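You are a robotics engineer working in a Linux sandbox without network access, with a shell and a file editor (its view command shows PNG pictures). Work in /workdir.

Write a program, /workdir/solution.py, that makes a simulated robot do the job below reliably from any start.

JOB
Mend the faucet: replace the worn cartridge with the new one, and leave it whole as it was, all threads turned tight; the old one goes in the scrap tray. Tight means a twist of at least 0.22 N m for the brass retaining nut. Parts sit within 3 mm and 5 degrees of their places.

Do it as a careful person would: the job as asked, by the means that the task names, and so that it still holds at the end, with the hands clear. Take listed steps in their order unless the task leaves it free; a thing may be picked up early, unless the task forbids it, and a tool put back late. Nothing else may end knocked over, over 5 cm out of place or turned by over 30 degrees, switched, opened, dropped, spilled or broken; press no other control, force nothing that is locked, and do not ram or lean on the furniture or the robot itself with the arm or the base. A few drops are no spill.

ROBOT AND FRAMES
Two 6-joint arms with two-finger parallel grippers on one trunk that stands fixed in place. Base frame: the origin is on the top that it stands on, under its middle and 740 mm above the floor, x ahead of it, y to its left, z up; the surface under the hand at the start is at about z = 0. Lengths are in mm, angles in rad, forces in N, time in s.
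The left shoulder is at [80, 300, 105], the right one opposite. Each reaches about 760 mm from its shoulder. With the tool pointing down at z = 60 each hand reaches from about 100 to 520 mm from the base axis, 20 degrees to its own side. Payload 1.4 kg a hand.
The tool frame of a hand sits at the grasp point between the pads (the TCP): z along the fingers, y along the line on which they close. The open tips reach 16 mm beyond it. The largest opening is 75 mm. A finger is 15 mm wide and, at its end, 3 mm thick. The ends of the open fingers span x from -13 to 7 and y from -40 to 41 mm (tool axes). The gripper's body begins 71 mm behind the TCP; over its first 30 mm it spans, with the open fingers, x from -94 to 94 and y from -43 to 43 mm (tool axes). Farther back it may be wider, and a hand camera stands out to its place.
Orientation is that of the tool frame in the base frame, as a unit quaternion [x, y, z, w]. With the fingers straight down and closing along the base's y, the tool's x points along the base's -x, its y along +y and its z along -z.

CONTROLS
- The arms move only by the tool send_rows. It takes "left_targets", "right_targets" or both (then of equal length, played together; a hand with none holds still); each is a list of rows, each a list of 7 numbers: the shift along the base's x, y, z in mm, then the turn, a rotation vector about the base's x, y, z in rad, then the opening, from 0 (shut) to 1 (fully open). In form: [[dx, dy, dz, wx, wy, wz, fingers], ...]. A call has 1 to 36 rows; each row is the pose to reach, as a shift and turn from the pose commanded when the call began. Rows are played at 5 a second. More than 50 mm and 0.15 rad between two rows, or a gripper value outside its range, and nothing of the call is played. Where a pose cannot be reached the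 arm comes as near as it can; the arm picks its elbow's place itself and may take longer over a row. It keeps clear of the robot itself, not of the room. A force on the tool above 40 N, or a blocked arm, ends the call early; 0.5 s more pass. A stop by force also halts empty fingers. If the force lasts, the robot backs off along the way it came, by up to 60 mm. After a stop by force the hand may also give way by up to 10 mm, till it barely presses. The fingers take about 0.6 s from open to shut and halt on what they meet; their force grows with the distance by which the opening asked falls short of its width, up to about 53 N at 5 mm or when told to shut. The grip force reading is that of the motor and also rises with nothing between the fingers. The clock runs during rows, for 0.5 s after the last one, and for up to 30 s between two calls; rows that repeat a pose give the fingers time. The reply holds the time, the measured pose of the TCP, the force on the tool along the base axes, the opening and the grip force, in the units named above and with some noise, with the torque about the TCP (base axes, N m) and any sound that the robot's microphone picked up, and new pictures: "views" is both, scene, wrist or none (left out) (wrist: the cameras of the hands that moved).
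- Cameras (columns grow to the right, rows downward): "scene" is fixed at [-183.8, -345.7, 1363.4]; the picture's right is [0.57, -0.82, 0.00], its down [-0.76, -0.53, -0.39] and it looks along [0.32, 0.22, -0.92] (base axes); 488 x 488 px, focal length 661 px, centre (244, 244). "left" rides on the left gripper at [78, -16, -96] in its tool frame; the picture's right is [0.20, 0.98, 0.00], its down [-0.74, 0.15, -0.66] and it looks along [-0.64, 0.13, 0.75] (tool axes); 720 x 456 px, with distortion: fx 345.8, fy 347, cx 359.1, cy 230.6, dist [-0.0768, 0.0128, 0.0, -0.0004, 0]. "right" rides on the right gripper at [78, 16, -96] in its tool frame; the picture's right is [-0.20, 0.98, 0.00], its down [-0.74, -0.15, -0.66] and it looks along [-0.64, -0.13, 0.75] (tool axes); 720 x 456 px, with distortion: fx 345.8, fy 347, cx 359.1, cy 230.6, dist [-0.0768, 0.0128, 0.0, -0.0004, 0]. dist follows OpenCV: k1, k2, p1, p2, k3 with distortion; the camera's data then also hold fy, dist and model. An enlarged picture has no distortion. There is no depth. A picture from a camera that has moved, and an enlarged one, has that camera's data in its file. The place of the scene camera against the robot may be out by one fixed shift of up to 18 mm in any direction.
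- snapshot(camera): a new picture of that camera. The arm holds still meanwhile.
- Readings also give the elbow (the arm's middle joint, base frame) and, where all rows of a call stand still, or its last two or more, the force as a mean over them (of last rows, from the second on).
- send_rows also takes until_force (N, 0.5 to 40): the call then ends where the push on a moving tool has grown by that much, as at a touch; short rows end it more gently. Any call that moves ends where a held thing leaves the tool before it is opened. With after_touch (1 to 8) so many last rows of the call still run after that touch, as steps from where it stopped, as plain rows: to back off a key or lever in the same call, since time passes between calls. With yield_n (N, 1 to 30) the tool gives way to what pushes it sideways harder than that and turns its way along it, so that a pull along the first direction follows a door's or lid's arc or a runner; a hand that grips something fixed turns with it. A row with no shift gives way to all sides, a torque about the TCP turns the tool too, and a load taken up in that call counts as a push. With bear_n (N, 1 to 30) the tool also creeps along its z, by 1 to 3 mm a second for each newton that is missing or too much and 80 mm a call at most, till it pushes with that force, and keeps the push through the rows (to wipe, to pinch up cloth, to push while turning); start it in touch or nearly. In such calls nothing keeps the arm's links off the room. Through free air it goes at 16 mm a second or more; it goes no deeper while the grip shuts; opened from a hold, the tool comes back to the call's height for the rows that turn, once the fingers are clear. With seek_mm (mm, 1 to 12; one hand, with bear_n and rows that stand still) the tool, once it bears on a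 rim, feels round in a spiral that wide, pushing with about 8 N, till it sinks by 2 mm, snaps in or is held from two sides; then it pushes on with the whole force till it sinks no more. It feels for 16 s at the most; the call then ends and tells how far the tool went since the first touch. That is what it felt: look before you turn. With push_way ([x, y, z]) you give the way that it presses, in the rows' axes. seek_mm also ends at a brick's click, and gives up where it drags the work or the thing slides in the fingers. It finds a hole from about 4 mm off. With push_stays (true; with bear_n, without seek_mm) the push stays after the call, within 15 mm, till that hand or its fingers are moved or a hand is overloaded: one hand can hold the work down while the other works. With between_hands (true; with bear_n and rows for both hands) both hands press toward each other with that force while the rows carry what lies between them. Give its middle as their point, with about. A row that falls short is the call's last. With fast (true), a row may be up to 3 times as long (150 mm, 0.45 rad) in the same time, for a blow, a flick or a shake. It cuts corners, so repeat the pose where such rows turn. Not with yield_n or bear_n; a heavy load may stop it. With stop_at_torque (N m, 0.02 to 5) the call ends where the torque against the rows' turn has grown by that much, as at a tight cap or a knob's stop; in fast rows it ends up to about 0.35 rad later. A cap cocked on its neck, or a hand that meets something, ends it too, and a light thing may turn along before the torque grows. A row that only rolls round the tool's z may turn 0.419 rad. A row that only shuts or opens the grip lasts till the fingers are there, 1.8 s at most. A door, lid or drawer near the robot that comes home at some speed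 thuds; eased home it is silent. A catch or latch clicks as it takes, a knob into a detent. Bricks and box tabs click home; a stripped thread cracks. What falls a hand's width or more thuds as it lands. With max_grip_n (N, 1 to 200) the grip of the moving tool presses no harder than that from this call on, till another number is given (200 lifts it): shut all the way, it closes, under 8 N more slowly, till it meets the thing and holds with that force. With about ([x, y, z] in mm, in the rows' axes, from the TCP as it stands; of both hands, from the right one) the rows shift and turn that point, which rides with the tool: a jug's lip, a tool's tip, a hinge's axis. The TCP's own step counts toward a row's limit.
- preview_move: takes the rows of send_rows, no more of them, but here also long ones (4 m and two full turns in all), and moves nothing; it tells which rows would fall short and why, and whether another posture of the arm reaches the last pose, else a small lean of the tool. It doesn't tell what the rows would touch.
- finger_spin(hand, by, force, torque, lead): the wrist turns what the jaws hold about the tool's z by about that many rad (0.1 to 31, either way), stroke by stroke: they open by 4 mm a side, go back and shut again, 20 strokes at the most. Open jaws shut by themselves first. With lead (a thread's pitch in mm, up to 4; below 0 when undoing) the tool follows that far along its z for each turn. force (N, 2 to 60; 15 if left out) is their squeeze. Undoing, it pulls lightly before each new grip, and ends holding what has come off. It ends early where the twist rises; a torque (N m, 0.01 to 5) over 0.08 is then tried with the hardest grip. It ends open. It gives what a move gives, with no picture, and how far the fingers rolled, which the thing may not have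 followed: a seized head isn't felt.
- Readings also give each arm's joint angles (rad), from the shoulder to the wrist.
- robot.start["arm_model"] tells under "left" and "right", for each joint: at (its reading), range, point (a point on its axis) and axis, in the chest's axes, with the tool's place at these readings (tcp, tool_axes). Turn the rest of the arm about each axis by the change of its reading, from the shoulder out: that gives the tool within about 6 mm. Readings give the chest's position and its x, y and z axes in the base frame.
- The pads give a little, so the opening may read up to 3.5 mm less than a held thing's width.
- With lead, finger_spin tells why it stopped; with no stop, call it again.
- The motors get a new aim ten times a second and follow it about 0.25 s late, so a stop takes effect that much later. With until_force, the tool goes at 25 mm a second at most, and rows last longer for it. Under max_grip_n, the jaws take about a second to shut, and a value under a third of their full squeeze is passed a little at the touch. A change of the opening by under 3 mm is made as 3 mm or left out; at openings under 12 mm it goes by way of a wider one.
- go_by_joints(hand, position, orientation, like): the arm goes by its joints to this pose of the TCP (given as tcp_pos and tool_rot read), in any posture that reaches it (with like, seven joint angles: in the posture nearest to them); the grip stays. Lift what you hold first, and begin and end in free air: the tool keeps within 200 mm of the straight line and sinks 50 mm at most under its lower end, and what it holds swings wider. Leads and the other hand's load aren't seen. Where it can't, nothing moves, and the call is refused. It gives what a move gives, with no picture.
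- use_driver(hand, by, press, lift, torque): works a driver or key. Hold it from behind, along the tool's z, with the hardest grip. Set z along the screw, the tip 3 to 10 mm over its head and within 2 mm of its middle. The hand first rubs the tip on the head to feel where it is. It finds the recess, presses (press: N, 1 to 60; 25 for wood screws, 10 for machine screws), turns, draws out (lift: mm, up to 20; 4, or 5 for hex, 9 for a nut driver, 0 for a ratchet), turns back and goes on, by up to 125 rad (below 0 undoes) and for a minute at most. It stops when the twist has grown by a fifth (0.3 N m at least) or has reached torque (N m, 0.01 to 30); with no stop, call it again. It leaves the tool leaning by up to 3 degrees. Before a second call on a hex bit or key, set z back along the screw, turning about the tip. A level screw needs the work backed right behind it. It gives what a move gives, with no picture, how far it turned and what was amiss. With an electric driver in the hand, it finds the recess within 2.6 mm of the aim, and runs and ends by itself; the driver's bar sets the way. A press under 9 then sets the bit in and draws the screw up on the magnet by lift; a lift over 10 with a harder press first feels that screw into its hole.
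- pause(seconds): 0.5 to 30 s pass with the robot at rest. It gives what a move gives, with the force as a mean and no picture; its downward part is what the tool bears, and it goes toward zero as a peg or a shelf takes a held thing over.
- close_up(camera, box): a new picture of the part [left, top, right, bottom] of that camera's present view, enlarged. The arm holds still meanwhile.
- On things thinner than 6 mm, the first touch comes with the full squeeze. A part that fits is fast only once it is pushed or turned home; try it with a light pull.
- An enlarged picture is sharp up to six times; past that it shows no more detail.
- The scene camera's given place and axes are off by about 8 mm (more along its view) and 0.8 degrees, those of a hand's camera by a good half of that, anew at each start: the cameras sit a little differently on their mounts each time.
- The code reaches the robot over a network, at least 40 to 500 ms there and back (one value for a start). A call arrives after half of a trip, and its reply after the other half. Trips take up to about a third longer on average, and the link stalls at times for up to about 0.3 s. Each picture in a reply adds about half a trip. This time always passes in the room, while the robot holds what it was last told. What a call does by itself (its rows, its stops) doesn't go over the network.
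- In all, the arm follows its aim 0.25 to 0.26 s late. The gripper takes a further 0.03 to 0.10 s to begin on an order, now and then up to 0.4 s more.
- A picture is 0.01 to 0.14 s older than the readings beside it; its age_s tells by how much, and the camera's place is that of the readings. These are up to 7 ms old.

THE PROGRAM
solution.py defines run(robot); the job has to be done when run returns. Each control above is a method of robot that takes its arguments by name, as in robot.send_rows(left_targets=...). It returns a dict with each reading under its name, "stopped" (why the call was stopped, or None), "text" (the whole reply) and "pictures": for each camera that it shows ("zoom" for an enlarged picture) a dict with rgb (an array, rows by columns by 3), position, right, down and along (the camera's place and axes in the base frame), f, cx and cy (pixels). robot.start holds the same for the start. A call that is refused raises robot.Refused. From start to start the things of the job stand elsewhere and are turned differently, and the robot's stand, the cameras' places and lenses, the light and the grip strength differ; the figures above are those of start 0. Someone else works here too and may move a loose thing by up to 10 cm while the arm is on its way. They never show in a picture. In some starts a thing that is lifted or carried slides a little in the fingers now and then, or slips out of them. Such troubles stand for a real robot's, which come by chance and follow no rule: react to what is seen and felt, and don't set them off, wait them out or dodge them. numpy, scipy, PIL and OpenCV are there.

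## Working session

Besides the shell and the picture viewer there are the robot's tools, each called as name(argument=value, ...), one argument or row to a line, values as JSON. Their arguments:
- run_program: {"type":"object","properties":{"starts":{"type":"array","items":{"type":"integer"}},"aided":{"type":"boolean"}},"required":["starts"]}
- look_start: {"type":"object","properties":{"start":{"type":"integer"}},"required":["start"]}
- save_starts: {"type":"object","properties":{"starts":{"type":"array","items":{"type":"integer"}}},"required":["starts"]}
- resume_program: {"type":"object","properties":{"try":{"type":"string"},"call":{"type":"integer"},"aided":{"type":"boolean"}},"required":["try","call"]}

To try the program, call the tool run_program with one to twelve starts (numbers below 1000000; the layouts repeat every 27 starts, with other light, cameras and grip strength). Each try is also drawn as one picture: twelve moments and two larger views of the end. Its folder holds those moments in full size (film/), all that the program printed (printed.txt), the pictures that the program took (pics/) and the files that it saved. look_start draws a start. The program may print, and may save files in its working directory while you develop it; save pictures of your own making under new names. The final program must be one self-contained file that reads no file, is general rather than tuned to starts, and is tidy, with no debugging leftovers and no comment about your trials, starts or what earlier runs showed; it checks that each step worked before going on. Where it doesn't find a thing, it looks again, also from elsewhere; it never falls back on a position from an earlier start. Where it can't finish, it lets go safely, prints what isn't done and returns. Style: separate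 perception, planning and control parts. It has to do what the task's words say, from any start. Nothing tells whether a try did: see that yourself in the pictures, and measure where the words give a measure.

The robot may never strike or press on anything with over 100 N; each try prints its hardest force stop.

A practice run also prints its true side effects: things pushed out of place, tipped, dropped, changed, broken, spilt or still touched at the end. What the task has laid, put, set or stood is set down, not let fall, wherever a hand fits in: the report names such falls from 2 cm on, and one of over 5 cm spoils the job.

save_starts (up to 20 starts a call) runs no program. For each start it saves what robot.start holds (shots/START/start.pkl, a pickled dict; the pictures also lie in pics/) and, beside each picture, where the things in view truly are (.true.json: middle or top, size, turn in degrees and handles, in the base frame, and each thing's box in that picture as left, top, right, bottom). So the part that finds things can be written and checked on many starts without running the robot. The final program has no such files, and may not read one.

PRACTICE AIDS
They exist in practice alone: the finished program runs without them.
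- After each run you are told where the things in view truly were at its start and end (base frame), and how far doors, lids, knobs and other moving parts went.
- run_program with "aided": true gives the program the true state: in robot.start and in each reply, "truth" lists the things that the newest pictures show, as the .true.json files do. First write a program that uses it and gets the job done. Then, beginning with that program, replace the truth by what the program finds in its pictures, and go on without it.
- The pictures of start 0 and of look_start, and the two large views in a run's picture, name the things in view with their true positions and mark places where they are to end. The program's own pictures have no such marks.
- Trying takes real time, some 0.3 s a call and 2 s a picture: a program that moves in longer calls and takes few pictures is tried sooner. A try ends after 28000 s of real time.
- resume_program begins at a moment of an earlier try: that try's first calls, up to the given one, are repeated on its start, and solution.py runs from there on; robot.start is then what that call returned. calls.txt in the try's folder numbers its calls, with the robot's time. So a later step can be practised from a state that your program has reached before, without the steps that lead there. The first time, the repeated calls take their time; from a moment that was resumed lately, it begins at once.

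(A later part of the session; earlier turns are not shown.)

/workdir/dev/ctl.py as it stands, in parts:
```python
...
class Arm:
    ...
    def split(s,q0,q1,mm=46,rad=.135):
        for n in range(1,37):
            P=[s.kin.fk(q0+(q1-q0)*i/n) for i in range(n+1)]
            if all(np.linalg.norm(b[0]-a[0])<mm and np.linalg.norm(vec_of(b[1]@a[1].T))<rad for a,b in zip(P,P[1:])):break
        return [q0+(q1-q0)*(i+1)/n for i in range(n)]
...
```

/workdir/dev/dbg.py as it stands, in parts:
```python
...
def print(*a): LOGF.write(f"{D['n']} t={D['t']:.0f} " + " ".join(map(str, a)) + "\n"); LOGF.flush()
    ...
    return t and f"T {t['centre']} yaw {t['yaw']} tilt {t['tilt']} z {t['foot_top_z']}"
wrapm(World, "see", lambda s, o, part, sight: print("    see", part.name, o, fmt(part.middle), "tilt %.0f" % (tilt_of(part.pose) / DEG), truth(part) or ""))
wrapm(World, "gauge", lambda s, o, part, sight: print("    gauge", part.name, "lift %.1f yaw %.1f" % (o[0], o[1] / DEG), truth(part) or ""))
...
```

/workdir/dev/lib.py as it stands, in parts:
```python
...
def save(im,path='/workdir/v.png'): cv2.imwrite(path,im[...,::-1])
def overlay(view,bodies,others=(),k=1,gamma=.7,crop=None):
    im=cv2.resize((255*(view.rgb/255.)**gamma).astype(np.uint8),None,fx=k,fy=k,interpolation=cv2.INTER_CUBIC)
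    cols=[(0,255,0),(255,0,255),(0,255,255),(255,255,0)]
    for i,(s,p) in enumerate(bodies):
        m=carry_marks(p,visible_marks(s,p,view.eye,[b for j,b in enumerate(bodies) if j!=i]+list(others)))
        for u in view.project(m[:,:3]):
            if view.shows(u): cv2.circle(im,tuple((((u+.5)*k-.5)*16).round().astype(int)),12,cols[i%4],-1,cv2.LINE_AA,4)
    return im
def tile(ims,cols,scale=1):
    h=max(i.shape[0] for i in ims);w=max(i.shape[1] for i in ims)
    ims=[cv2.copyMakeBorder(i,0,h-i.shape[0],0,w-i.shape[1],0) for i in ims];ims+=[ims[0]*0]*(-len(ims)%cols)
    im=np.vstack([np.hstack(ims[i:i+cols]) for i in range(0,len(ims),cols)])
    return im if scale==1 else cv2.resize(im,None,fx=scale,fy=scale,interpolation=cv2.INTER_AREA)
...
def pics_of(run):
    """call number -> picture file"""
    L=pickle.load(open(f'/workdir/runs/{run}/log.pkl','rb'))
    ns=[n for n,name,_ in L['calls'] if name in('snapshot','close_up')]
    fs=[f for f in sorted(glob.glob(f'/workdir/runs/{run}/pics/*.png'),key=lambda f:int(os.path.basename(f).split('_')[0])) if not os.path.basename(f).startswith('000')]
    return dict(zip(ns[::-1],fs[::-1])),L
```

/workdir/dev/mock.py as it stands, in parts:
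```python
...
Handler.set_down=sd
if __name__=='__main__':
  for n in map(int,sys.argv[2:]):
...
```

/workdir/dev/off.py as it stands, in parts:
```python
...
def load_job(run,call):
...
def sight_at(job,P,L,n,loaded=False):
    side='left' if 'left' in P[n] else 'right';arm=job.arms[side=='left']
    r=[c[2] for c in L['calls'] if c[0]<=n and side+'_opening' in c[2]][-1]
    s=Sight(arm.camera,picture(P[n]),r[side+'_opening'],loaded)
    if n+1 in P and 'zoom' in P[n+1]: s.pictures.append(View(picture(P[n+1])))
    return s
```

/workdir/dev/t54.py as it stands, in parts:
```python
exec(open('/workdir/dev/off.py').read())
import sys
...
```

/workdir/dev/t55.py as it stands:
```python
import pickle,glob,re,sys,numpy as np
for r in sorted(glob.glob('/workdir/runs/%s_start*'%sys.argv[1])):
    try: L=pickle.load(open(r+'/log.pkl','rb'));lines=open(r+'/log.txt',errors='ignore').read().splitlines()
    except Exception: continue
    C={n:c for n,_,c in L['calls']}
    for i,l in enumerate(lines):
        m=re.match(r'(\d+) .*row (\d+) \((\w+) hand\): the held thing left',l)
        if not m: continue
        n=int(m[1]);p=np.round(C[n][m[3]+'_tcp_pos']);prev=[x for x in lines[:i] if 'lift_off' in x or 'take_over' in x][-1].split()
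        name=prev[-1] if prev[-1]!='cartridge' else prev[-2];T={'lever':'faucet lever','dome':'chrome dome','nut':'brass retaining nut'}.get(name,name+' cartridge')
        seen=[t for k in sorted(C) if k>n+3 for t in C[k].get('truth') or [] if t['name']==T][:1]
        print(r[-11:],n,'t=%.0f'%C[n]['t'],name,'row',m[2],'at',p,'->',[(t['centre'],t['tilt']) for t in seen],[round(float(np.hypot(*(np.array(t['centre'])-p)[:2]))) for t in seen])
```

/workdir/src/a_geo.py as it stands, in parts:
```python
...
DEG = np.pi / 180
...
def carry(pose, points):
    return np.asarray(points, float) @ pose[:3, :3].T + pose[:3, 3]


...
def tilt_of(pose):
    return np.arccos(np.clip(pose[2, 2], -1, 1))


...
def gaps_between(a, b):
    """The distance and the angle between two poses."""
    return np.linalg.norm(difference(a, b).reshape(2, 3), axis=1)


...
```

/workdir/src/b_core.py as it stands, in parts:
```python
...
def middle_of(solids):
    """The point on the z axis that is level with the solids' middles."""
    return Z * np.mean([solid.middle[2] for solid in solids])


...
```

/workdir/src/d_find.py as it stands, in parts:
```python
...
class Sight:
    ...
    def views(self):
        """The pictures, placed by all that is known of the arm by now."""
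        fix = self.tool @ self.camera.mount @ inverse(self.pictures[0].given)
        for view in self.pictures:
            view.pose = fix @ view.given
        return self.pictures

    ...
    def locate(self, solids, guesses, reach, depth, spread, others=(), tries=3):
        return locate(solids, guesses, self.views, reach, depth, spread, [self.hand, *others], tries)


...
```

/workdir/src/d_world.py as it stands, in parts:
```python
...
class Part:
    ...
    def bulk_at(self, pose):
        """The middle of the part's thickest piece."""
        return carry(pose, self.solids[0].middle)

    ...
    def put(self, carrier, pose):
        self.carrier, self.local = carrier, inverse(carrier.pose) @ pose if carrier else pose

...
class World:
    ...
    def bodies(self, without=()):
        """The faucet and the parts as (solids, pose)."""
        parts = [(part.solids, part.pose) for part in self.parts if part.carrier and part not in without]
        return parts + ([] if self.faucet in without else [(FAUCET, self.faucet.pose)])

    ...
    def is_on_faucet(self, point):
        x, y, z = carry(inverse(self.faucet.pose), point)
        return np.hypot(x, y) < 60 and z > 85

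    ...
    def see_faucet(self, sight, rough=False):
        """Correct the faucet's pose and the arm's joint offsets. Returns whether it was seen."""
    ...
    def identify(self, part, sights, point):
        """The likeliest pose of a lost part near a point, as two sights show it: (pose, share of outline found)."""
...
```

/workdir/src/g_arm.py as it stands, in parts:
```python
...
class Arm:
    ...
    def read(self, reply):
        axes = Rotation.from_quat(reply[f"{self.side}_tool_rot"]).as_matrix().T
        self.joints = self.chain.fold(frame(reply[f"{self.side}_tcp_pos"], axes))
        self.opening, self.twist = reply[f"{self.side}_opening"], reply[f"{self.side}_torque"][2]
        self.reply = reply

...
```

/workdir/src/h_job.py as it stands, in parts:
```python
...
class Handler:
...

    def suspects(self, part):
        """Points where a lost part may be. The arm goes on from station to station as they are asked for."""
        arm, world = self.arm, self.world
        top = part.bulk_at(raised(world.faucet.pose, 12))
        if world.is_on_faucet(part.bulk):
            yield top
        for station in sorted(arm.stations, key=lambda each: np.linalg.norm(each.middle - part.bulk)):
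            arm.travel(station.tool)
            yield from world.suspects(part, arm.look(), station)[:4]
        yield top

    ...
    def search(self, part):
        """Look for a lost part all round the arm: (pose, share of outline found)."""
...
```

run_program(
  starts=[44,49,50,51,52,54,55,56,58,59,60,62],
  aided=true,
)

```text
start 44: the program ran to its end; ended at 748 s after 462 calls; force stops 0; side effects: none; picture: runs/034_start44/film.png
truly, at the start (base frame, mm): old kitchen faucet middle [230.0, -22.0, 64.0], turned -62.0 degrees; new cartridge middle [344.0, -240.0, 38.0], turned -125.0 degrees; chrome dome middle [229.0, -105.0, 129.0], turned -62.0 degrees; faucet lever middle [200.0, -121.0, 155.0], turned -62.0 degrees; faucet scrap top [279.0, 231.0, 4.0], turned -95.0 degrees; scrap tray middle [279.0, 231.0, 15.0], turned -95.0 degrees; spare part board middle [261.0, -291.0, 8.0], turned -89.0 degrees; leaflet middle [544.0, -55.0, 133.0], turned -91.0 degrees; work light cord middle [819.0, -436.0, 52.0]
truly, at the end (base frame, mm): old kitchen faucet middle [230.0, -22.0, 64.0], turned -62.0 degrees; chrome dome middle [229.0, -105.0, 129.0], turned -61.0 degrees; faucet lever middle [200.0, -121.0, 155.0], turned -62.0 degrees; worn cartridge middle [276.0, 228.0, 42.0], turned -20.0 degrees; faucet scrap top [279.0, 231.0, 4.0], turned -95.0 degrees; spare part board middle [261.0, -291.0, 8.0], turned -89.0 degrees; scrap tray middle [279.0, 231.0, 15.0], turned -95.0 degrees
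10/10 troubles 0 tests 0 bugs 0 t=748 real 3542

start 49: the program ran to its end; ended at 768 s after 477 calls; force stops 0; side effects: none; picture: runs/034_start49/film.png
truly, at the start (base frame, mm): old kitchen faucet middle [208.0, 65.0, 64.0], turned -49.0 degrees; new cartridge middle [321.0, -239.0, 38.0], turned -116.0 degrees; chrome dome middle [225.0, -16.0, 129.0], turned -49.0 degrees; faucet lever middle [200.0, -38.0, 155.0], turned -49.0 degrees; faucet scrap top [329.0, 415.0, 4.0], turned -75.0 degrees; scrap tray middle [329.0, 415.0, 15.0], turned -75.0 degrees; spare part board middle [266.0, -153.0, 8.0], turned -90.0 degrees; leaflet middle [554.0, 115.0, 133.0], turned -89.0 degrees; work light cord middle [819.0, -236.0, 52.0]
truly, at the end (base frame, mm): old kitchen faucet middle [208.0, 65.0, 64.0], turned -49.0 degrees; chrome dome middle [225.0, -16.0, 129.0], turned -48.0 degrees; faucet lever middle [200.0, -38.0, 155.0], turned -49.0 degrees; worn cartridge middle [330.0, 412.0, 42.0], turned 47.0 degrees; faucet scrap top [329.0, 415.0, 4.0], turned -75.0 degrees; scrap tray middle [329.0, 415.0, 15.0], turned -75.0 degrees; spare part board middle [266.0, -153.0, 8.0], turned -90.0 degrees; leaflet middle [554.0, 115.0, 133.0], turned -89.0 degrees
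10/10 troubles 0 tests 0 bugs 0 t=768 real 3674

start 50: the program ran to its end; ended at 2756 s after 740 calls; force stops 0; side effects: none; picture: runs/034_start50/film.png
truly, at the start (base frame, mm): old kitchen faucet middle [227.0, -51.0, 64.0], turned -132.0 degrees; new cartridge middle [247.0, -396.0, 38.0], turned 161.0 degrees; chrome dome middle [148.0, -78.0, 129.0], turned -132.0 degrees; faucet lever middle [123.0, -55.0, 155.0], turned -132.0 degrees; faucet scrap top [354.0, 206.0, 4.0], turned -124.0 degrees; scrap tray middle [354.0, 206.0, 15.0], turned -124.0 degrees; spare part board middle [290.0, -351.0, 8.0], turned -112.0 degrees; leaflet middle [501.0, -130.0, 133.0], turned -91.0 degrees; work light cord middle [769.0, -486.0, 52.0]
truly, at the end (base frame, mm): old kitchen faucet middle [227.0, -51.0, 64.0], turned -132.0 degrees; new cartridge middle [247.0, -396.0, 38.0], turned 161.0 degrees; chrome dome middle [148.0, -78.0, 129.0], turned -132.0 degrees; faucet lever middle [386.0, -260.0, 14.0], turned 83.0 degrees; worn cartridge middle [148.0, -78.0, 117.0], turned -132.0 degrees; faucet scrap top [354.0, 206.0, 4.0], turned -124.0 degrees; spare part board middle [290.0, -351.0, 8.0], turned -112.0 degrees; scrap tray middle [354.0, 206.0, 15.0], turned -124.0 degrees; leaflet middle [502.0, -130.0, 133.0], turned -90.0 degrees
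1/10 troubles 7 tests 1 bugs 0 t=2755 real 9130

start 51: the program ran to its end; ended at 733 s after 440 calls; force stops 0; side effects: none; picture: runs/034_start51/film.png
truly, at the start (base frame, mm): old kitchen faucet middle [222.0, -89.0, 64.0], turned -90.0 degrees; new cartridge middle [368.0, -309.0, 38.0], turned 40.0 degrees; chrome dome middle [182.0, -162.0, 129.0], turned -90.0 degrees; faucet lever middle [148.0, -162.0, 155.0], turned -90.0 degrees; faucet scrap top [298.0, 219.0, 4.0], turned -51.0 degrees; scrap tray middle [298.0, 219.0, 15.0], turned -51.0 degrees; spare part board middle [258.0, -385.0, 8.0], turned -101.0 degrees; leaflet middle [543.0, -64.0, 133.0], turned -89.0 degrees; work light cord middle [819.0, -436.0, 52.0]
truly, at the end (base frame, mm): old kitchen faucet middle [222.0, -89.0, 64.0], turned -90.0 degrees; chrome dome middle [182.0, -162.0, 129.0], turned -90.0 degrees; faucet lever middle [148.0, -162.0, 155.0], turned -90.0 degrees; worn cartridge middle [301.0, 211.0, 42.0], turned -49.0 degrees; faucet scrap top [298.0, 219.0, 4.0], turned -51.0 degrees; spare part board middle [258.0, -385.0, 8.0], turned -101.0 degrees; scrap tray middle [298.0, 219.0, 15.0], turned -51.0 degrees
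10/10 troubles 1 tests 1 bugs 0 t=733 real 3443

start 52: the program ran to its end; ended at 775 s after 478 calls; force stops 0; side effects: none; picture: runs/034_start52/film.png
truly, at the start (base frame, mm): old kitchen faucet middle [212.0, -27.0, 64.0], turned -96.0 degrees; new cartridge middle [285.0, -442.0, 38.0], turned 9.0 degrees; chrome dome middle [164.0, -95.0, 129.0], turned -96.0 degrees; faucet lever middle [131.0, -91.0, 155.0], turned -96.0 degrees; faucet scrap top [386.0, 213.0, 4.0], turned -118.0 degrees; scrap tray middle [386.0, 213.0, 15.0], turned -118.0 degrees; spare part board middle [292.0, -370.0, 8.0], turned -106.0 degrees; leaflet middle [545.0, -163.0, 133.0], turned -91.0 degrees; work light cord middle [819.0, -436.0, 52.0]
truly, at the end (base frame, mm): old kitchen faucet middle [212.0, -27.0, 64.0], turned -96.0 degrees; chrome dome middle [164.0, -95.0, 129.0], turned -96.0 degrees; faucet lever middle [131.0, -91.0, 155.0], turned -96.0 degrees; worn cartridge middle [386.0, 205.0, 42.0], turned -28.0 degrees; faucet scrap top [386.0, 213.0, 4.0], turned -118.0 degrees; spare part board middle [292.0, -370.0, 8.0], turned -106.0 degrees; scrap tray middle [386.0, 213.0, 15.0], turned -118.0 degrees; leaflet middle [545.0, -163.0, 133.0], turned -91.0 degrees
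10/10 troubles 1 tests 0 bugs 0 t=774 real 3629

start 54: the program ran to its end; ended at 781 s after 447 calls; force stops 0; side effects: none; picture: runs/034_start54/film.png
truly, at the start (base frame, mm): old kitchen faucet middle [222.0, -81.0, 64.0], turned -83.0 degrees; new cartridge middle [321.0, -406.0, 38.0], turned -43.0 degrees; chrome dome middle [191.0, -158.0, 129.0], turned -83.0 degrees; faucet lever middle [158.0, -162.0, 155.0], turned -83.0 degrees; faucet scrap top [295.0, 271.0, 4.0], turned -125.0 degrees; scrap tray middle [295.0, 271.0, 15.0], turned -125.0 degrees; leaflet middle [551.0, 87.0, 133.0], turned -89.0 degrees; work light cord middle [819.0, -386.0, 52.0]
truly, at the end (base frame, mm): old kitchen faucet middle [222.0, -81.0, 64.0], turned -83.0 degrees; chrome dome middle [191.0, -158.0, 129.0], turned -84.0 degrees; faucet lever middle [158.0, -162.0, 155.0], turned -83.0 degrees; worn cartridge middle [295.0, 262.0, 42.0], turned -48.0 degrees; faucet scrap top [295.0, 271.0, 4.0], turned -125.0 degrees; spare part board middle [281.0, -294.0, 8.0], turned -99.0 degrees; scrap tray middle [295.0, 271.0, 15.0], turned -125.0 degrees; leaflet middle [551.0, 87.0, 133.0], turned -89.0 degrees
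10/10 troubles 0 tests 0 bugs 0 t=781 real 3553

start 55: the program ran to its end; ended at 1008 s after 490 calls; force stops 0; side effects: none; picture: runs/034_start55/film.png
truly, at the start (base frame, mm): old kitchen faucet middle [229.0, 94.0, 64.0], turned -138.0 degrees; new cartridge middle [336.0, -241.0, 38.0], turned 95.0 degrees; chrome dome middle [148.0, 76.0, 129.0], turned -138.0 degrees; faucet lever middle [126.0, 101.0, 155.0], turned -138.0 degrees; faucet scrap top [344.0, 377.0, 4.0], turned -103.0 degrees; scrap tray middle [344.0, 377.0, 15.0], turned -103.0 degrees; spare part board middle [268.0, -138.0, 8.0], turned -87.0 degrees; leaflet middle [554.0, 85.0, 133.0], turned -91.0 degrees; work light cord middle [819.0, -236.0, 52.0]
truly, at the end (base frame, mm): old kitchen faucet middle [229.0, 95.0, 64.0], turned -138.0 degrees; chrome dome middle [148.0, 76.0, 129.0], turned -139.0 degrees; faucet lever middle [125.0, 101.0, 155.0], turned -136.0 degrees; worn cartridge middle [348.0, 335.0, 37.0], turned -31.0 degrees; faucet scrap top [345.0, 379.0, 4.0], turned -103.0 degrees; scrap tray middle [345.0, 379.0, 15.0], turned -103.0 degrees; spare part board middle [268.0, -138.0, 8.0], turned -87.0 degrees
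10/10 troubles 2 tests 1 bugs 0 t=1008 real 4370

start 56: the program ran to its end; ended at 931 s after 459 calls; force stops 0; side effects: none; picture: runs/034_start56/film.png
truly, at the start (base frame, mm): old kitchen faucet middle [212.0, 82.0, 64.0], turned -63.0 degrees; new cartridge middle [361.0, -193.0, 38.0], turned -11.0 degrees; chrome dome middle [209.0, -1.0, 129.0], turned -63.0 degrees; faucet lever middle [179.0, -16.0, 155.0], turned -63.0 degrees; faucet scrap top [267.0, 437.0, 4.0], turned -55.0 degrees; scrap tray middle [267.0, 437.0, 15.0], turned -55.0 degrees; leaflet middle [550.0, 123.0, 133.0], turned -91.0 degrees; spare part board middle [265.0, -149.0, 8.0], turned -76.0 degrees; work light cord middle [819.0, -286.0, 52.0]
truly, at the end (base frame, mm): old kitchen faucet middle [212.0, 82.0, 64.0], turned -63.0 degrees; chrome dome middle [209.0, -1.0, 129.0], turned -63.0 degrees; faucet lever middle [179.0, -16.0, 155.0], turned -64.0 degrees; worn cartridge middle [248.0, 383.0, 29.0], turned -4.0 degrees; faucet scrap top [267.0, 437.0, 4.0], turned -55.0 degrees; scrap tray middle [267.0, 437.0, 15.0], turned -55.0 degrees; spare part board middle [265.0, -149.0, 8.0], turned -76.0 degrees; leaflet middle [550.0, 123.0, 133.0], turned -91.0 degrees
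10/10 troubles 3 tests 1 bugs 0 t=931 real 3927

start 58: the program ran to its end; ended at 1020 s after 567 calls; force stops 0; side effects: none; picture: runs/034_start58/film.png
truly, at the start (base frame, mm): old kitchen faucet middle [219.0, -30.0, 64.0], turned -73.0 degrees; new cartridge middle [367.0, -324.0, 18.0], turned 73.0 degrees; chrome dome middle [202.0, -111.0, 129.0], turned -73.0 degrees; faucet lever middle [170.0, -121.0, 155.0], turned -73.0 degrees; faucet scrap top [288.0, 294.0, 4.0], turned -98.0 degrees; scrap tray middle [288.0, 294.0, 15.0], turned -98.0 degrees; spare part board middle [267.0, -270.0, 8.0], turned -101.0 degrees; leaflet middle [550.0, -20.0, 133.0], turned -91.0 degrees; work light cord middle [819.0, -436.0, 52.0]
truly, at the end (base frame, mm): old kitchen faucet middle [219.0, -30.0, 64.0], turned -73.0 degrees; chrome dome middle [202.0, -111.0, 129.0], turned -147.0 degrees; faucet lever middle [170.0, -121.0, 155.0], turned -73.0 degrees; worn cartridge middle [284.0, 287.0, 42.0], turned -26.0 degrees; faucet scrap top [288.0, 294.0, 4.0], turned -98.0 degrees; scrap tray middle [288.0, 294.0, 15.0], turned -98.0 degrees; spare part board middle [267.0, -270.0, 8.0], turned -101.0 degrees
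10/10 troubles 2 tests 0 bugs 0 t=1020 real 4317

start 59: the program ran to its end; ended at 784 s after 428 calls; force stops 0; side effects: none; picture: runs/034_start59/film.png
truly, at the start (base frame, mm): old kitchen faucet middle [240.0, 74.0, 64.0], turned -62.0 degrees; new cartridge middle [310.0, -237.0, 38.0], turned -76.0 degrees; chrome dome middle [238.0, -9.0, 129.0], turned -62.0 degrees; faucet lever middle [209.0, -24.0, 155.0], turned -62.0 degrees; faucet scrap top [346.0, 484.0, 4.0], turned -120.0 degrees; spare part board middle [373.0, -158.0, 8.0], turned -88.0 degrees; scrap tray middle [346.0, 484.0, 15.0], turned -120.0 degrees; leaflet middle [547.0, 118.0, 133.0], turned -87.0 degrees; work light cord middle [819.0, -236.0, 52.0]
truly, at the end (base frame, mm): old kitchen faucet middle [240.0, 74.0, 64.0], turned -62.0 degrees; chrome dome middle [238.0, -9.0, 129.0], turned -64.0 degrees; faucet lever middle [208.0, -24.0, 155.0], turned -63.0 degrees; worn cartridge middle [353.0, 477.0, 42.0], turned 30.0 degrees; scrap tray middle [346.0, 484.0, 15.0], turned -120.0 degrees; spare part board middle [373.0, -158.0, 8.0], turned -88.0 degrees; leaflet middle [547.0, 118.0, 133.0], turned -87.0 degrees
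10/10 troubles 0 tests 0 bugs 0 t=784 real 3810

start 60: the program ran to its end; ended at 1036 s after 529 calls; force stops 0; side effects: none; picture: runs/034_start60/film.png
truly, at the start (base frame, mm): old kitchen faucet middle [223.0, -13.0, 64.0], turned -115.0 degrees; new cartridge middle [266.0, -473.0, 17.0], turned 12.0 degrees; chrome dome middle [156.0, -62.0, 129.0], turned -115.0 degrees; faucet lever middle [126.0, -47.0, 155.0], turned -115.0 degrees; faucet scrap top [251.0, 237.0, 4.0], turned -64.0 degrees; leaflet middle [497.0, -223.0, 133.0], turned -92.0 degrees; scrap tray middle [251.0, 237.0, 15.0], turned -64.0 degrees; spare part board middle [263.0, -369.0, 8.0], turned -78.0 degrees; work light cord middle [769.0, -486.0, 52.0]
truly, at the end (base frame, mm): old kitchen faucet middle [223.0, -13.0, 64.0], turned -115.0 degrees; chrome dome middle [156.0, -62.0, 129.0], turned -115.0 degrees; faucet lever middle [126.0, -47.0, 155.0], turned -115.0 degrees; worn cartridge middle [241.0, 234.0, 42.0], turned -94.0 degrees; faucet scrap top [251.0, 237.0, 4.0], turned -64.0 degrees; spare part board middle [257.0, -369.0, 8.0], turned -78.0 degrees; scrap tray middle [251.0, 237.0, 15.0], turned -64.0 degrees; leaflet middle [497.0, -223.0, 133.0], turned -92.0 degrees
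10/10 troubles 0 tests 0 bugs 0 t=1036 real 4399

start 62: the program ran to its end; ended at 1055 s after 534 calls; force stops 0; side effects: none; picture: runs/034_start62/film.png
truly, at the start (base frame, mm): old kitchen faucet middle [280.0, 68.0, 64.0], turned -128.0 degrees; new cartridge middle [273.0, -197.0, 38.0], turned -149.0 degrees; chrome dome middle [204.0, 36.0, 129.0], turned -128.0 degrees; faucet lever middle [178.0, 57.0, 155.0], turned -128.0 degrees; faucet scrap top [316.0, 354.0, 4.0], turned -104.0 degrees; spare part board middle [349.0, -323.0, 8.0], turned -80.0 degrees; scrap tray middle [316.0, 354.0, 15.0], turned -104.0 degrees; leaflet middle [554.0, -19.0, 133.0], turned -89.0 degrees; work light cord middle [819.0, -386.0, 52.0]
truly, at the end (base frame, mm): old kitchen faucet middle [280.0, 68.0, 64.0], turned -128.0 degrees; chrome dome middle [204.0, 36.0, 129.0], turned -124.0 degrees; faucet lever middle [177.0, 57.0, 155.0], turned -128.0 degrees; worn cartridge middle [322.0, 348.0, 42.0], turned 62.0 degrees; faucet scrap top [315.0, 349.0, 4.0], turned -108.0 degrees; scrap tray middle [315.0, 349.0, 15.0], turned -108.0 degrees; spare part board middle [349.0, -323.0, 8.0], turned -80.0 degrees
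10/10 troubles 2 tests 1 bugs 0 t=1054 real 4557
```

```bash
cd /workdir; for s in 50 55 56 58 62 52; do echo "== $s"; grep -a "Trouble\|Stopped\|TESTDROP\|identify\|ROUGH\|leant\|BUG\|take_over" runs/034_start$s/log.txt | sed 's/  */ /g' | cut -c1-150 | head -24; done; python3 dev/t55.py 034
```

```text
== 50
61 t=126 identify [57, 60] [273 -385 18] 0.70 [262 -391 49] tilt 12 T [247.0, -396.0, 38.0] yaw 161.0 tilt 10 z [-4.0, 80.0]
72 t=152 TESTDROP lever [317 -214 182]
74 t=155 Trouble: a part was let slip.
84 t=173 identify [80, 83] [411 -207 18] 0.48 [432 -209 25] tilt 66 T [386.0, -260.0, 14.0] yaw 83.0 tilt 90 z [-10.0, 38.0]
90 t=207 identify [86, 89] [419 -241 18] 0.54 [406 -232 45] tilt 118 T [386.0, -260.0, 14.0] yaw 83.0 tilt 90 z [-10.0, 38.0]
96 t=239 identify [92, 95] [411 -275 18] 0.47 [417 -241 29] tilt 95 T [386.0, -260.0, 14.0] yaw 83.0 tilt 90 z [-10.0, 38.0]
104 t=276 identify [100, 103] [420 -297 18] 0.60 [405 -285 20] tilt 91 T [386.0, -260.0, 14.0] yaw 83.0 tilt 90 z [-10.0, 38.0]
112 t=302 identify [108, 111] [317 47 18] 0.44 [301 42 16] tilt 36 T [386.0, -260.0, 14.0] yaw 83.0 tilt 90 z [-10.0, 38.0]
123 t=338 identify [119, 122] [246 16 48] 0.50 [226 28 62] tilt 113 T [386.0, -260.0, 14.0] yaw 83.0 tilt 90 z [-10.0, 38.0]
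129 t=363 identify [125, 128] [266 47 48] 0.33 [278 33 50] tilt 101 T [386.0, -260.0, 14.0] yaw 83.0 tilt 90 z [-10.0, 38.0]
136 t=392 identify [131, 135] [205 44 48] 0.41 [220 29 28] tilt 90 T [386.0, -260.0, 14.0] yaw 83.0 tilt 90 z [-10.0, 38.0]
144 t=422 identify [140, 143] [138 -26 48] 0.50 [158 -53 28] tilt 89 T [386.0, -260.0, 14.0] yaw 83.0 tilt 90 z [-10.0, 38.0]
156 t=458 identify [152, 155] [157 -68 168] 0.49 [162 -73 138] tilt 174 T [386.0, -260.0, 14.0] yaw 83.0 tilt 90 z [-10.0, 38.0]
165 t=493 identify [161, 164] [397 -226 18] 0.44 [417 -244 2] tilt 85 T [386.0, -260.0, 14.0] yaw 83.0 tilt 90 z [-10.0, 38.0]
171 t=521 identify [167, 170] [397 -180 18] 0.50 [406 -238 3] tilt 95 T [386.0, -260.0, 14.0] yaw 83.0 tilt 90 z [-10.0, 38.0]
177 t=553 identify [173, 176] [427 -154 18] 0.43 [463 -162 10] tilt 91 T [386.0, -260.0, 14.0] yaw 83.0 tilt 90 z [-10.0, 38.0]
185 t=587 identify [181, 184] [401 -269 18] 0.64 [401 -276 22] tilt 91 T [386.0, -260.0, 14.0] yaw 83.0 tilt 90 z [-10.0, 38.0]
205 t=632 identify [201, 204] [156 -68 168] 0.67 [164 -74 181] tilt 42 T [386.0, -260.0, 14.0] yaw 83.0 tilt 90 z [-10.0, 38.0]
209 t=652 Trouble: the lever is not where it was.
215 t=663 identify [211, 214] [155 -69 166] 0.46 [180 -43 142] tilt 92 T [386.0, -260.0, 14.0] yaw 83.0 tilt 90 z [-10.0, 38.0]
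223 t=692 identify [219, 222] [134 -26 48] 0.47 [125 -36 48] tilt 90 T [386.0, -260.0, 14.0] yaw 83.0 tilt 90 z [-10.0, 38.0]
229 t=714 identify [225, 228] [244 8 48] 0.37 [221 32 61] tilt 44 T [386.0, -260.0, 14.0] yaw 83.0 tilt 90 z [-10.0, 38.0]
235 t=745 identify [231, 234] [210 50 48] 0.56 [234 34 62] tilt 105 T [386.0, -260.0, 14.0] yaw 83.0 tilt 90 z [-10.0, 38.0]
241 t=775 identify [237, 240] [234 71 48] 0.30 [253 54 63] tilt 90 T [386.0, -260.0, 14.0] yaw 83.0 tilt 90 z [-10.0, 38.0]
== 55
61 t=138 identify [57, 60] [317 -252 18] 0.74 [324 -249 46] tilt 10 T [336.0, -241.0, 38.0] yaw 95.0 tilt 10 z [-4.0, 80.0]
267 t=546 TESTDROP nut toss [337 381 210]
269 t=549 Trouble: a part was let slip.
279 t=571 identify [275, 278] [382 381 18] 0.76 [370 379 8] tilt 177 T [369.0, 380.0, 15.0] yaw 165.0 tilt 180 z [4.0, 26.0]
289 t=594 take_over nut
471 t=957 Trouble: the worn cartridge is not where it was.
479 t=972 identify [475, 478] [345 347 18] 0.61 [351 336 42] tilt 59 T [348.0, 335.0, 37.0] yaw -31.0 tilt 56 z [-4.0, 78.0]
485 t=992 identify [481, 484] [364 316 18] 0.71 [359 320 44] tilt 58 T [348.0, 335.0, 37.0] yaw -31.0 tilt 56 z [-4.0, 78.0]
== 56
65 t=145 identify [61, 64] [362 -191 18] 0.77 [361 -195 51] tilt 9 T [361.0, -193.0, 38.0] yaw -11.0 tilt 10 z [-4.0, 80.0]
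172 t=360 Trouble: a part slipped from the fingers.
182 t=377 identify [178, 181] [209 4 120] 0.72 [208 2 132] tilt 4 T [208.0, -2.0, 120.0] yaw -75.0 tilt 4 z [78.0, 161.0]
191 t=398 Trouble: a part slipped from the fingers.
201 t=414 identify [197, 200] [208 5 120] 0.73 [208 3 132] tilt 4 T [208.0, -2.0, 120.0] yaw -75.0 tilt 4 z [78.0, 161.0]
212 t=442 TESTDROP worn cartridge [253 446 102]
214 t=446 Trouble: a part was let slip.
224 t=463 identify [220, 223] [244 419 18] 0.65 [237 385 38] tilt 77 T [248.0, 383.0, 29.0] yaw -4.0 tilt 75 z [-4.0, 62.0]
230 t=487 identify [226, 229] [236 385 18] 0.68 [241 385 37] tilt 78 T [248.0, 383.0, 29.0] yaw -4.0 tilt 75 z [-4.0, 62.0]
== 58
65 t=136 identify [61, 64] [390 -332 18] 0.71 [376 -333 21] tilt 89 T [367.0, -324.0, 18.0] yaw 73.0 tilt 90 z [-3.0, 39.0]
68 t=144 Trouble: the new cartridge is not where it was.
76 t=159 identify [72, 75] [401 -294 18] 0.73 [419 -296 18] tilt 90 T [410.0, -285.0, 18.0] yaw 101.0 tilt 90 z [-6.0, 41.0]
415 t=751 Trouble: a part slipped from the fingers.
427 t=769 identify [423, 426] [203 -461 18] 0.37 [223 -461 26] tilt 91 T [490.0, -526.0, 15.0] yaw -98.0 tilt 176 z [-1.0, 31.0]
433 t=790 identify [429, 432] [199 -427 18] 0.42 [204 -442 8] tilt 69 T [490.0, -526.0, 15.0] yaw -98.0 tilt 176 z [-1.0, 31.0]
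441 t=813 identify [437, 440] [477 -533 18] 0.71 [494 -531 12] tilt 178 T [490.0, -526.0, 15.0] yaw -98.0 tilt 176 z [-1.0, 31.0]
450 t=831 take_over dome
== 62
65 t=144 identify [61, 64] [278 -206 18] 0.77 [277 -194 49] tilt 10 T [273.0, -197.0, 38.0] yaw -149.0 tilt 10 z [-4.0, 80.0]
175 t=375 TESTDROP worn cartridge [361 412 224]
177 t=379 Trouble: a part was let slip.
187 t=394 identify [183, 186] [375 408 18] 0.72 [412 444 22] tilt 89 T [411.0, 434.0, 18.0] yaw 169.0 tilt 90 z [-6.0, 41.0]
197 t=417 Trouble: a part slipped from the fingers.
209 t=435 identify [205, 208] [424 430 18] 0.59 [441 412 24] tilt 86 T [440.0, 392.0, 18.0] yaw 107.0 tilt 90 z [-1.0, 37.0]
215 t=454 identify [211, 214] [394 404 18] 0.69 [436 410 23] tilt 86 T [440.0, 392.0, 18.0] yaw 107.0 tilt 90 z [-1.0, 37.0]
== 52
63 t=119 identify [59, 62] [275 -446 18] 0.67 [273 -450 51] tilt 11 T [285.0, -442.0, 38.0] yaw 9.0 tilt 10 z [-4.0, 80.0]
264 t=433 Trouble: a part slipped from the fingers.
276 t=449 identify [272, 275] [313 -533 18] 0.73 [305 -533 16] tilt 103 T [323.0, -526.0, 18.0] yaw -145.0 tilt 104 z [-10.0, 46.0]
286 t=469 take_over nut
034_start52 264 t=433 nut row 9 at [ 323. -481.  226.] -> [([323.0, -526.0, 18.0], 104)] [45]
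034_start56 172 t=360 worn row 10 at [198.  -1. 199.] -> [([208.0, -2.0, 120.0], 4)] [10]
034_start56 191 t=398 worn row 9 at [200.  -2. 199.] -> [([208.0, -2.0, 120.0], 4)] [8]
034_start58 415 t=751 dome row 6 at [ 324. -487.  214.] -> [([489.0, -525.0, 14.0], 180)] [169]
034_start62 197 t=417 worn row 4 at [408. 416. 150.] -> [([440.0, 392.0, 18.0], 90)] [40]
```

```bash
cd /workdir && grep -a "Trouble\|identify\|  pick" runs/034_start50/log.txt | sed 's/  */ /g; s/ T \[386.*//' | awk '/Trouble|pick/ || $9+0>=0.58' | cut -c1-120; cat > dev/t56.py <<'EOF'
exec(open('/workdir/dev/off.py').read())
ims=[]
def test(run,name,ns,point):
    P,L=pics_of(run);job=load_job(run,ns[0]);w=job.world;part=next(p for p in w.parts if p.name.startswith(name));part.put(None,part.pose)
    S=[sight_at(job,P,L,n) for n in ns]
    if w.is_on_faucet(np.array(point,float)):
        for s in S: w.see_faucet(s)
    t=time.time();pose,share=w.identify(part,S,np.array(point,float))
    if pose is None: print(run,name,'none');return
    print(run,name,'%.2f'%share,part.bulk_at(pose),'tilt %.0f'%(tilt_of(pose)/DEG),'%.1fs'%(time.time()-t))
    for s in S:
        p,sh=s.locate(part.solids,[pose],10,10,[15,15,15,.15,.15,.15],w.bodies())
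        v=s.views[-1];im=overlay(v,[(part.solids,p)],w.bodies(without=[part]));k=330/im.shape[0];im=cv2.resize(im,None,fx=k,fy=k,interpolation=cv2.INTER_AREA)[:,:520];cv2.putText(im,'%.2f'%sh,(5,20),0,.6,(255,255,0),2);ims.append(im)
if __name__=='__main__':
    test('034_start50','lever',(181,184),(401,-269,18))
    test('034_start50','lever',(100,103),(420,-297,18))
    test('034_start50','lever',(201,204),(156,-68,168))
    save(tile(ims,2))
EOF
rm -f v.png; python3 dev/t56.py
```

```text
61 t=126 identify [57, 60] [273 -385 18] 0.70 [262 -391 49] tilt 12 T [247.0, -396.0, 38.0] yaw 161.0 tilt 10 z [-4.0, 8
61 t=126 pick right lever lean 20 at [157 -68 163] tilt 1
74 t=155 Trouble: a part was let slip.
104 t=276 identify [100, 103] [420 -297 18] 0.60 [405 -285 20] tilt 91
185 t=587 identify [181, 184] [401 -269 18] 0.64 [401 -276 22] tilt 91
205 t=632 identify [201, 204] [156 -68 168] 0.67 [164 -74 181] tilt 42
206 t=645 pick right lever lean 25 at [164 -74 181] tilt 42
209 t=652 Trouble: the lever is not where it was.
255 t=826 identify [251, 254] [294 30 48] 0.60 [261 60 43] tilt 96
300 t=983 identify [296, 299] [154 -68 168] 0.66 [167 -98 172] tilt 14
300 t=983 pick left lever lean 8 at [167 -98 172] tilt 14
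303 t=994 Trouble: the lever is not where it was.
378 t=1308 identify [374, 377] [403 -278 18] 0.63 [403 -280 19] tilt 90
395 t=1352 identify [391, 394] [153 -68 168] 0.67 [167 -75 185] tilt 42
396 t=1365 pick right lever lean 0 at [167 -75 185] tilt 42
399 t=1368 Trouble: the lever is not where it was.
473 t=1696 identify [469, 472] [403 -275 18] 0.63 [404 -279 19] tilt 90
490 t=1741 identify [486, 489] [153 -68 168] 0.68 [167 -78 173] tilt 137
491 t=1755 pick right lever lean 156 ROUGH at [167 -78 173] tilt 137
494 t=1758 Trouble: the lever is not where it was.
520 t=1858 identify [516, 519] [210 50 48] 0.59 [221 22 57] tilt 107
568 t=2090 identify [564, 567] [403 -278 18] 0.62 [403 -279 20] tilt 90
585 t=2132 identify [581, 584] [153 -68 167] 0.67 [164 -97 171] tilt 13
586 t=2146 pick right lever lean 35 at [164 -97 171] tilt 13
589 t=2150 Trouble: the lever is not where it was.
615 t=2251 identify [611, 614] [213 53 48] 0.59 [221 22 56] tilt 107
663 t=2462 identify [659, 662] [403 -275 18] 0.64 [404 -279 19] tilt 90
686 t=2544 identify [682, 685] [153 -68 167] 0.65 [164 -95 171] tilt 88
722 t=2704 identify [718, 721] [405 -277 18] 0.61 [399 -278 26] tilt 90
734 t=2742 pick left lever lean 135 at [164 -95 171] tilt 88
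737 t=2749 Trouble: the lever is not where it was.
034_start50 lever 0.64 [ 394.82 -275.04   21.8 ] tilt 91 19.2s
034_start50 lever 0.55 [ 397.56 -284.12   19.44] tilt 90 23.1s
034_start50 lever 0.70 [177.06 -73.71 176.21] tilt 44 7.1s
```

View /workdir/v.png

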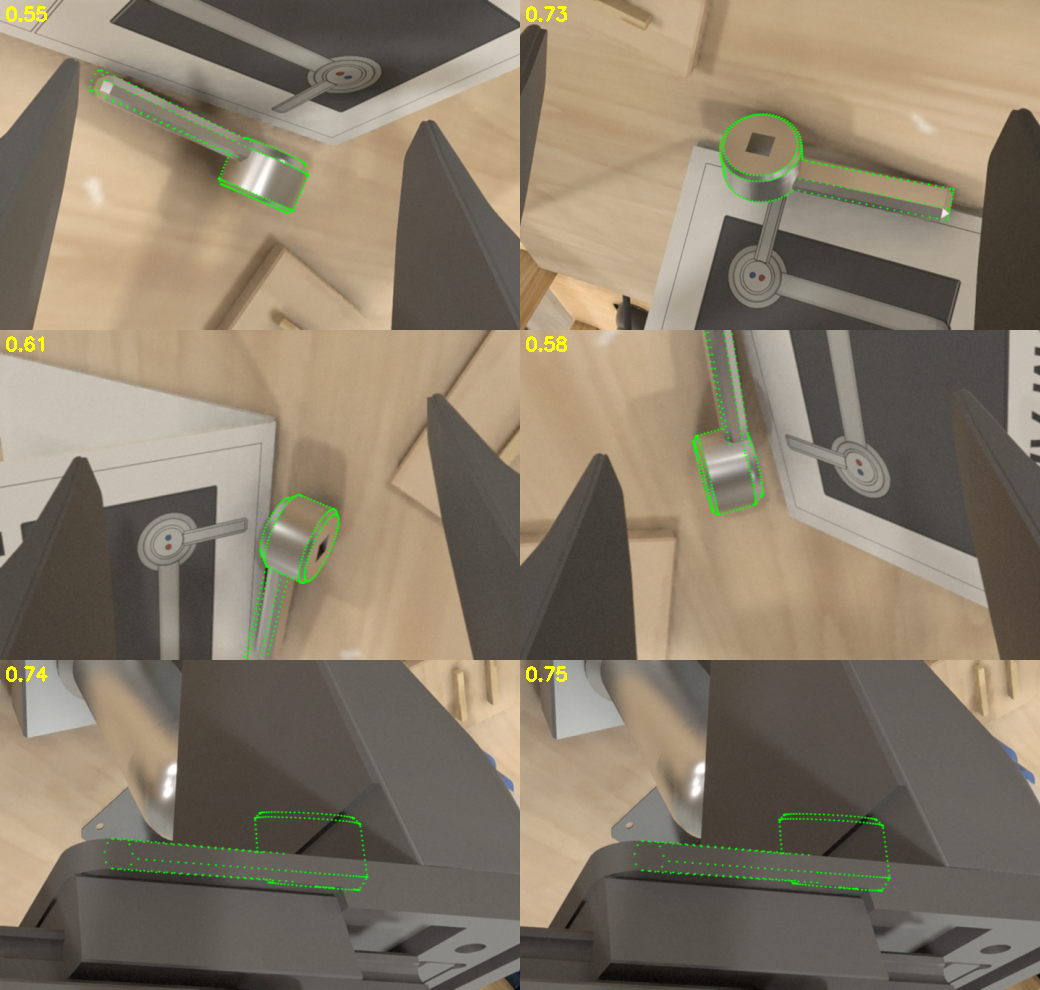

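```bash
cd /workdir && cat > dev/t57.py <<'EOF'
exec(open('/workdir/dev/off.py').read())
import re,sys
for run in sys.argv[1:]:
    lines=open(f'runs/{run}/log.txt',errors='ignore').read().splitlines()
    if not any('identify' in l for l in lines): continue
    P,L=pics_of(run);sn=None;cnt=0
    for l in lines:
        if ' search ' in l: name=l.split()[4];sn=None
        if 'suspects' in l: sn=int(l.split()[0])
        m=re.search(r'identify \[(\d+), (\d+)\] \[(.*?)\] ([\d.]+) \[(.*?)\] tilt (\d+)(?: T \[(.*?)\])?',l)
        if not m or sn is None: continue
        cnt+=1
        if cnt>26: break
        ns=int(m[1]),int(m[2]);job=load_job(run,ns[0]);w=job.world;part=next(p for p in w.parts if p.name.startswith(name));part.put(None,part.pose)
        mid=np.array(m[5].split(),float);pt=np.array(m[3].split(),float)
        if pt[2]>100: continue
        f=min((f for f in L['fits'] if f['views'][0][0] in ns and f['solids']==type(part).__name__.upper()),key=lambda f:np.linalg.norm(carry(f['out'][0],middle_of(part.solids))-mid)-f['out'][1])
        pose=f['out'][0];now=sight_at(job,P,L,sn);now.pictures=now.pictures[:1];arm=job.arms['left' in P[sn]]
        then=min(arm.stations,key=lambda s:gaps_between(s.tool,now.tool)@(1,100));others=w.bodies()
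        sh=[s.locate(part.solids,[pose],10,8,[8,8,8,.05,.05,.05],others)[1] for s in (now,then)]
        T=m[7] and np.array(m[7].split(','),float);err=np.linalg.norm((T-mid)[:2]) if m[7] else 999
        print(run[1:3],run[9:],ns[0],name,'TRUE ' if err<(45 if name=='lever' else 25) else 'false',m[4],'now %.2f then %.2f diff %.2f'%(*sh,sh[0]-sh[1]),flush=True)
EOF
export OMP_NUM_THREADS=1 OPENBLAS_NUM_THREADS=1; (python3 dev/t57.py $(ls runs | grep 033_) > /tmp/a.txt 2>&1 & python3 dev/t57.py $(ls runs | grep 034_) > /tmp/b.txt 2>&1; wait); cat /tmp/a.txt /tmp/b.txt | grep -v " new " | sort -k5,5 -k4,4 -k6,6n | awk '{printf "%s/%s %s %s %s n%s t%s | ", $2,$3,$4,$5,$6,$8,$10; if(NR%4==0)print ""}'
```

```text
58/437 dome TRUE 0.71 n0.68 t0.21 | 37/409 dome TRUE 0.73 n0.66 t0.15 | 33/202 lever TRUE 0.41 n0.25 t0.12 | 50/161 lever TRUE 0.44 n0.34 t0.32 | 
50/92 lever TRUE 0.47 n0.47 t0.43 | 50/167 lever TRUE 0.50 n0.36 t0.39 | 50/271 lever TRUE 0.50 n0.48 t0.56 | 50/86 lever TRUE 0.54 n0.43 t0.58 | 
50/279 lever TRUE 0.55 n0.50 t0.30 | 50/100 lever TRUE 0.60 n0.54 t0.28 | 50/181 lever TRUE 0.64 n0.54 t0.30 | 39/86 lever TRUE 0.68 n0.57 t0.14 | 
33/208 lever TRUE 0.74 n0.66 t0.15 | 33/121 lever TRUE 0.76 n0.70 t0.15 | 61/500 lever TRUE 0.76 n0.55 t0.13 | 33/162 lever TRUE 0.77 n0.59 t0.10 | 
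61/123 lever TRUE 0.78 n0.64 t0.18 | 37/564 lever TRUE 0.82 n0.80 t0.11 | 52/272 nut TRUE 0.73 n0.63 t0.09 | 31/287 nut TRUE 0.76 n0.65 t0.16 | 
55/275 nut TRUE 0.76 n0.85 t0.15 | 39/310 nut TRUE 0.77 n0.76 t0.14 | 43/163 nut TRUE 0.79 n0.63 t0.10 | 33/722 nut TRUE 0.80 n0.77 t0.13 | 
29/165 nut TRUE 0.82 n0.76 t0.09 | 29/394 nut TRUE 0.82 n0.75 t0.10 | 29/582 nut TRUE 0.82 n0.75 t0.10 | 29/486 nut TRUE 0.83 n0.76 t0.10 | 
29/690 nut TRUE 0.83 n0.75 t0.10 | 29/812 nut TRUE 0.83 n0.76 t0.10 | 29/914 nut TRUE 0.83 n0.76 t0.10 | 33/591 nut TRUE 0.83 n0.62 t0.14 | 
33/478 nut TRUE 0.84 n0.72 t0.20 | 33/699 nut TRUE 0.84 n0.63 t0.14 | 33/845 nut TRUE 0.84 n0.63 t0.13 | 31/349 nut TRUE 0.85 n0.77 t0.19 | 
38/469 worn TRUE 0.52 n0.61 t0.20 | 62/205 worn TRUE 0.59 n0.60 t0.14 | 55/475 worn TRUE 0.61 n0.69 t0.13 | 38/483 worn TRUE 0.62 n0.65 t0.35 | 
38/463 worn TRUE 0.63 n0.65 t0.20 | 38/226 worn TRUE 0.65 n0.69 t0.17 | 56/220 worn TRUE 0.65 n0.56 t0.20 | 56/226 worn TRUE 0.68 n0.56 t0.21 | 
62/211 worn TRUE 0.69 n0.60 t0.16 | 55/481 worn TRUE 0.71 n0.69 t0.15 | 62/183 worn TRUE 0.72 n0.73 t0.11 | 38/234 worn TRUE 0.73 n0.61 t0.14 | 
58/423 dome false 0.37 n0.49 t0.55 | 58/429 dome false 0.42 n0.33 t0.20 | 50/237 lever false 0.30 n0.82 t0.71 | 50/125 lever false 0.33 n0.22 t0.23 | 
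50/225 lever false 0.37 n0.20 t0.21 | 50/131 lever false 0.41 n0.20 t0.42 | 50/173 lever false 0.43 n0.24 t0.24 | 50/108 lever false 0.44 n0.27 t0.29 | 
50/219 lever false 0.47 n0.12 t0.52 | 50/80 lever false 0.48 n0.41 t0.38 | 50/265 lever false 0.49 n0.36 t0.33 | 50/119 lever false 0.50 n0.62 t0.87 | 
50/140 lever false 0.50 n0.09 t0.18 | 50/259 lever false 0.51 n0.36 t0.35 | 50/245 lever false 0.52 n0.25 t0.22 | 50/231 lever false 0.56 n0.26 t0.16 | 
50/251 lever false 0.60 n0.27 t0.32 | 38/555 worn false 0.20 n0.21 t0.15 | 38/569 worn false 0.20 n0.15 t0.17 | 38/501 worn false 0.21 n0.23 t0.24 | 
38/609 worn false 0.21 n0.25 t0.25 | 38/563 worn false 0.22 n0.26 t0.27 | 38/549 worn false 0.23 n0.33 t0.29 | 38/543 worn false 0.25 n0.33 t0.27 | 
38/583 worn false 0.25 n0.21 t0.23 | 38/513 worn false 0.26 n0.35 t0.29 | 38/521 worn false 0.26 n0.20 t0.25 | 38/536 worn false 0.27 n0.33 t0.15 | 
38/495 worn false 0.28 n0.29 t0.35 | 38/615 worn false 0.28 n0.29 t0.32 | 38/603 worn false 0.34 n0.34 t0.36 | 38/507 worn false 0.35 n0.36 t0.34 | 
38/589 worn false 0.36 n0.34 t0.31 | 38/577 worn false 0.39 n0.32 t0.35 | 38/621 worn false 0.41 n0.34 t0.36 | 38/595 worn false 0.48 n0.55 t0.53 | 
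```

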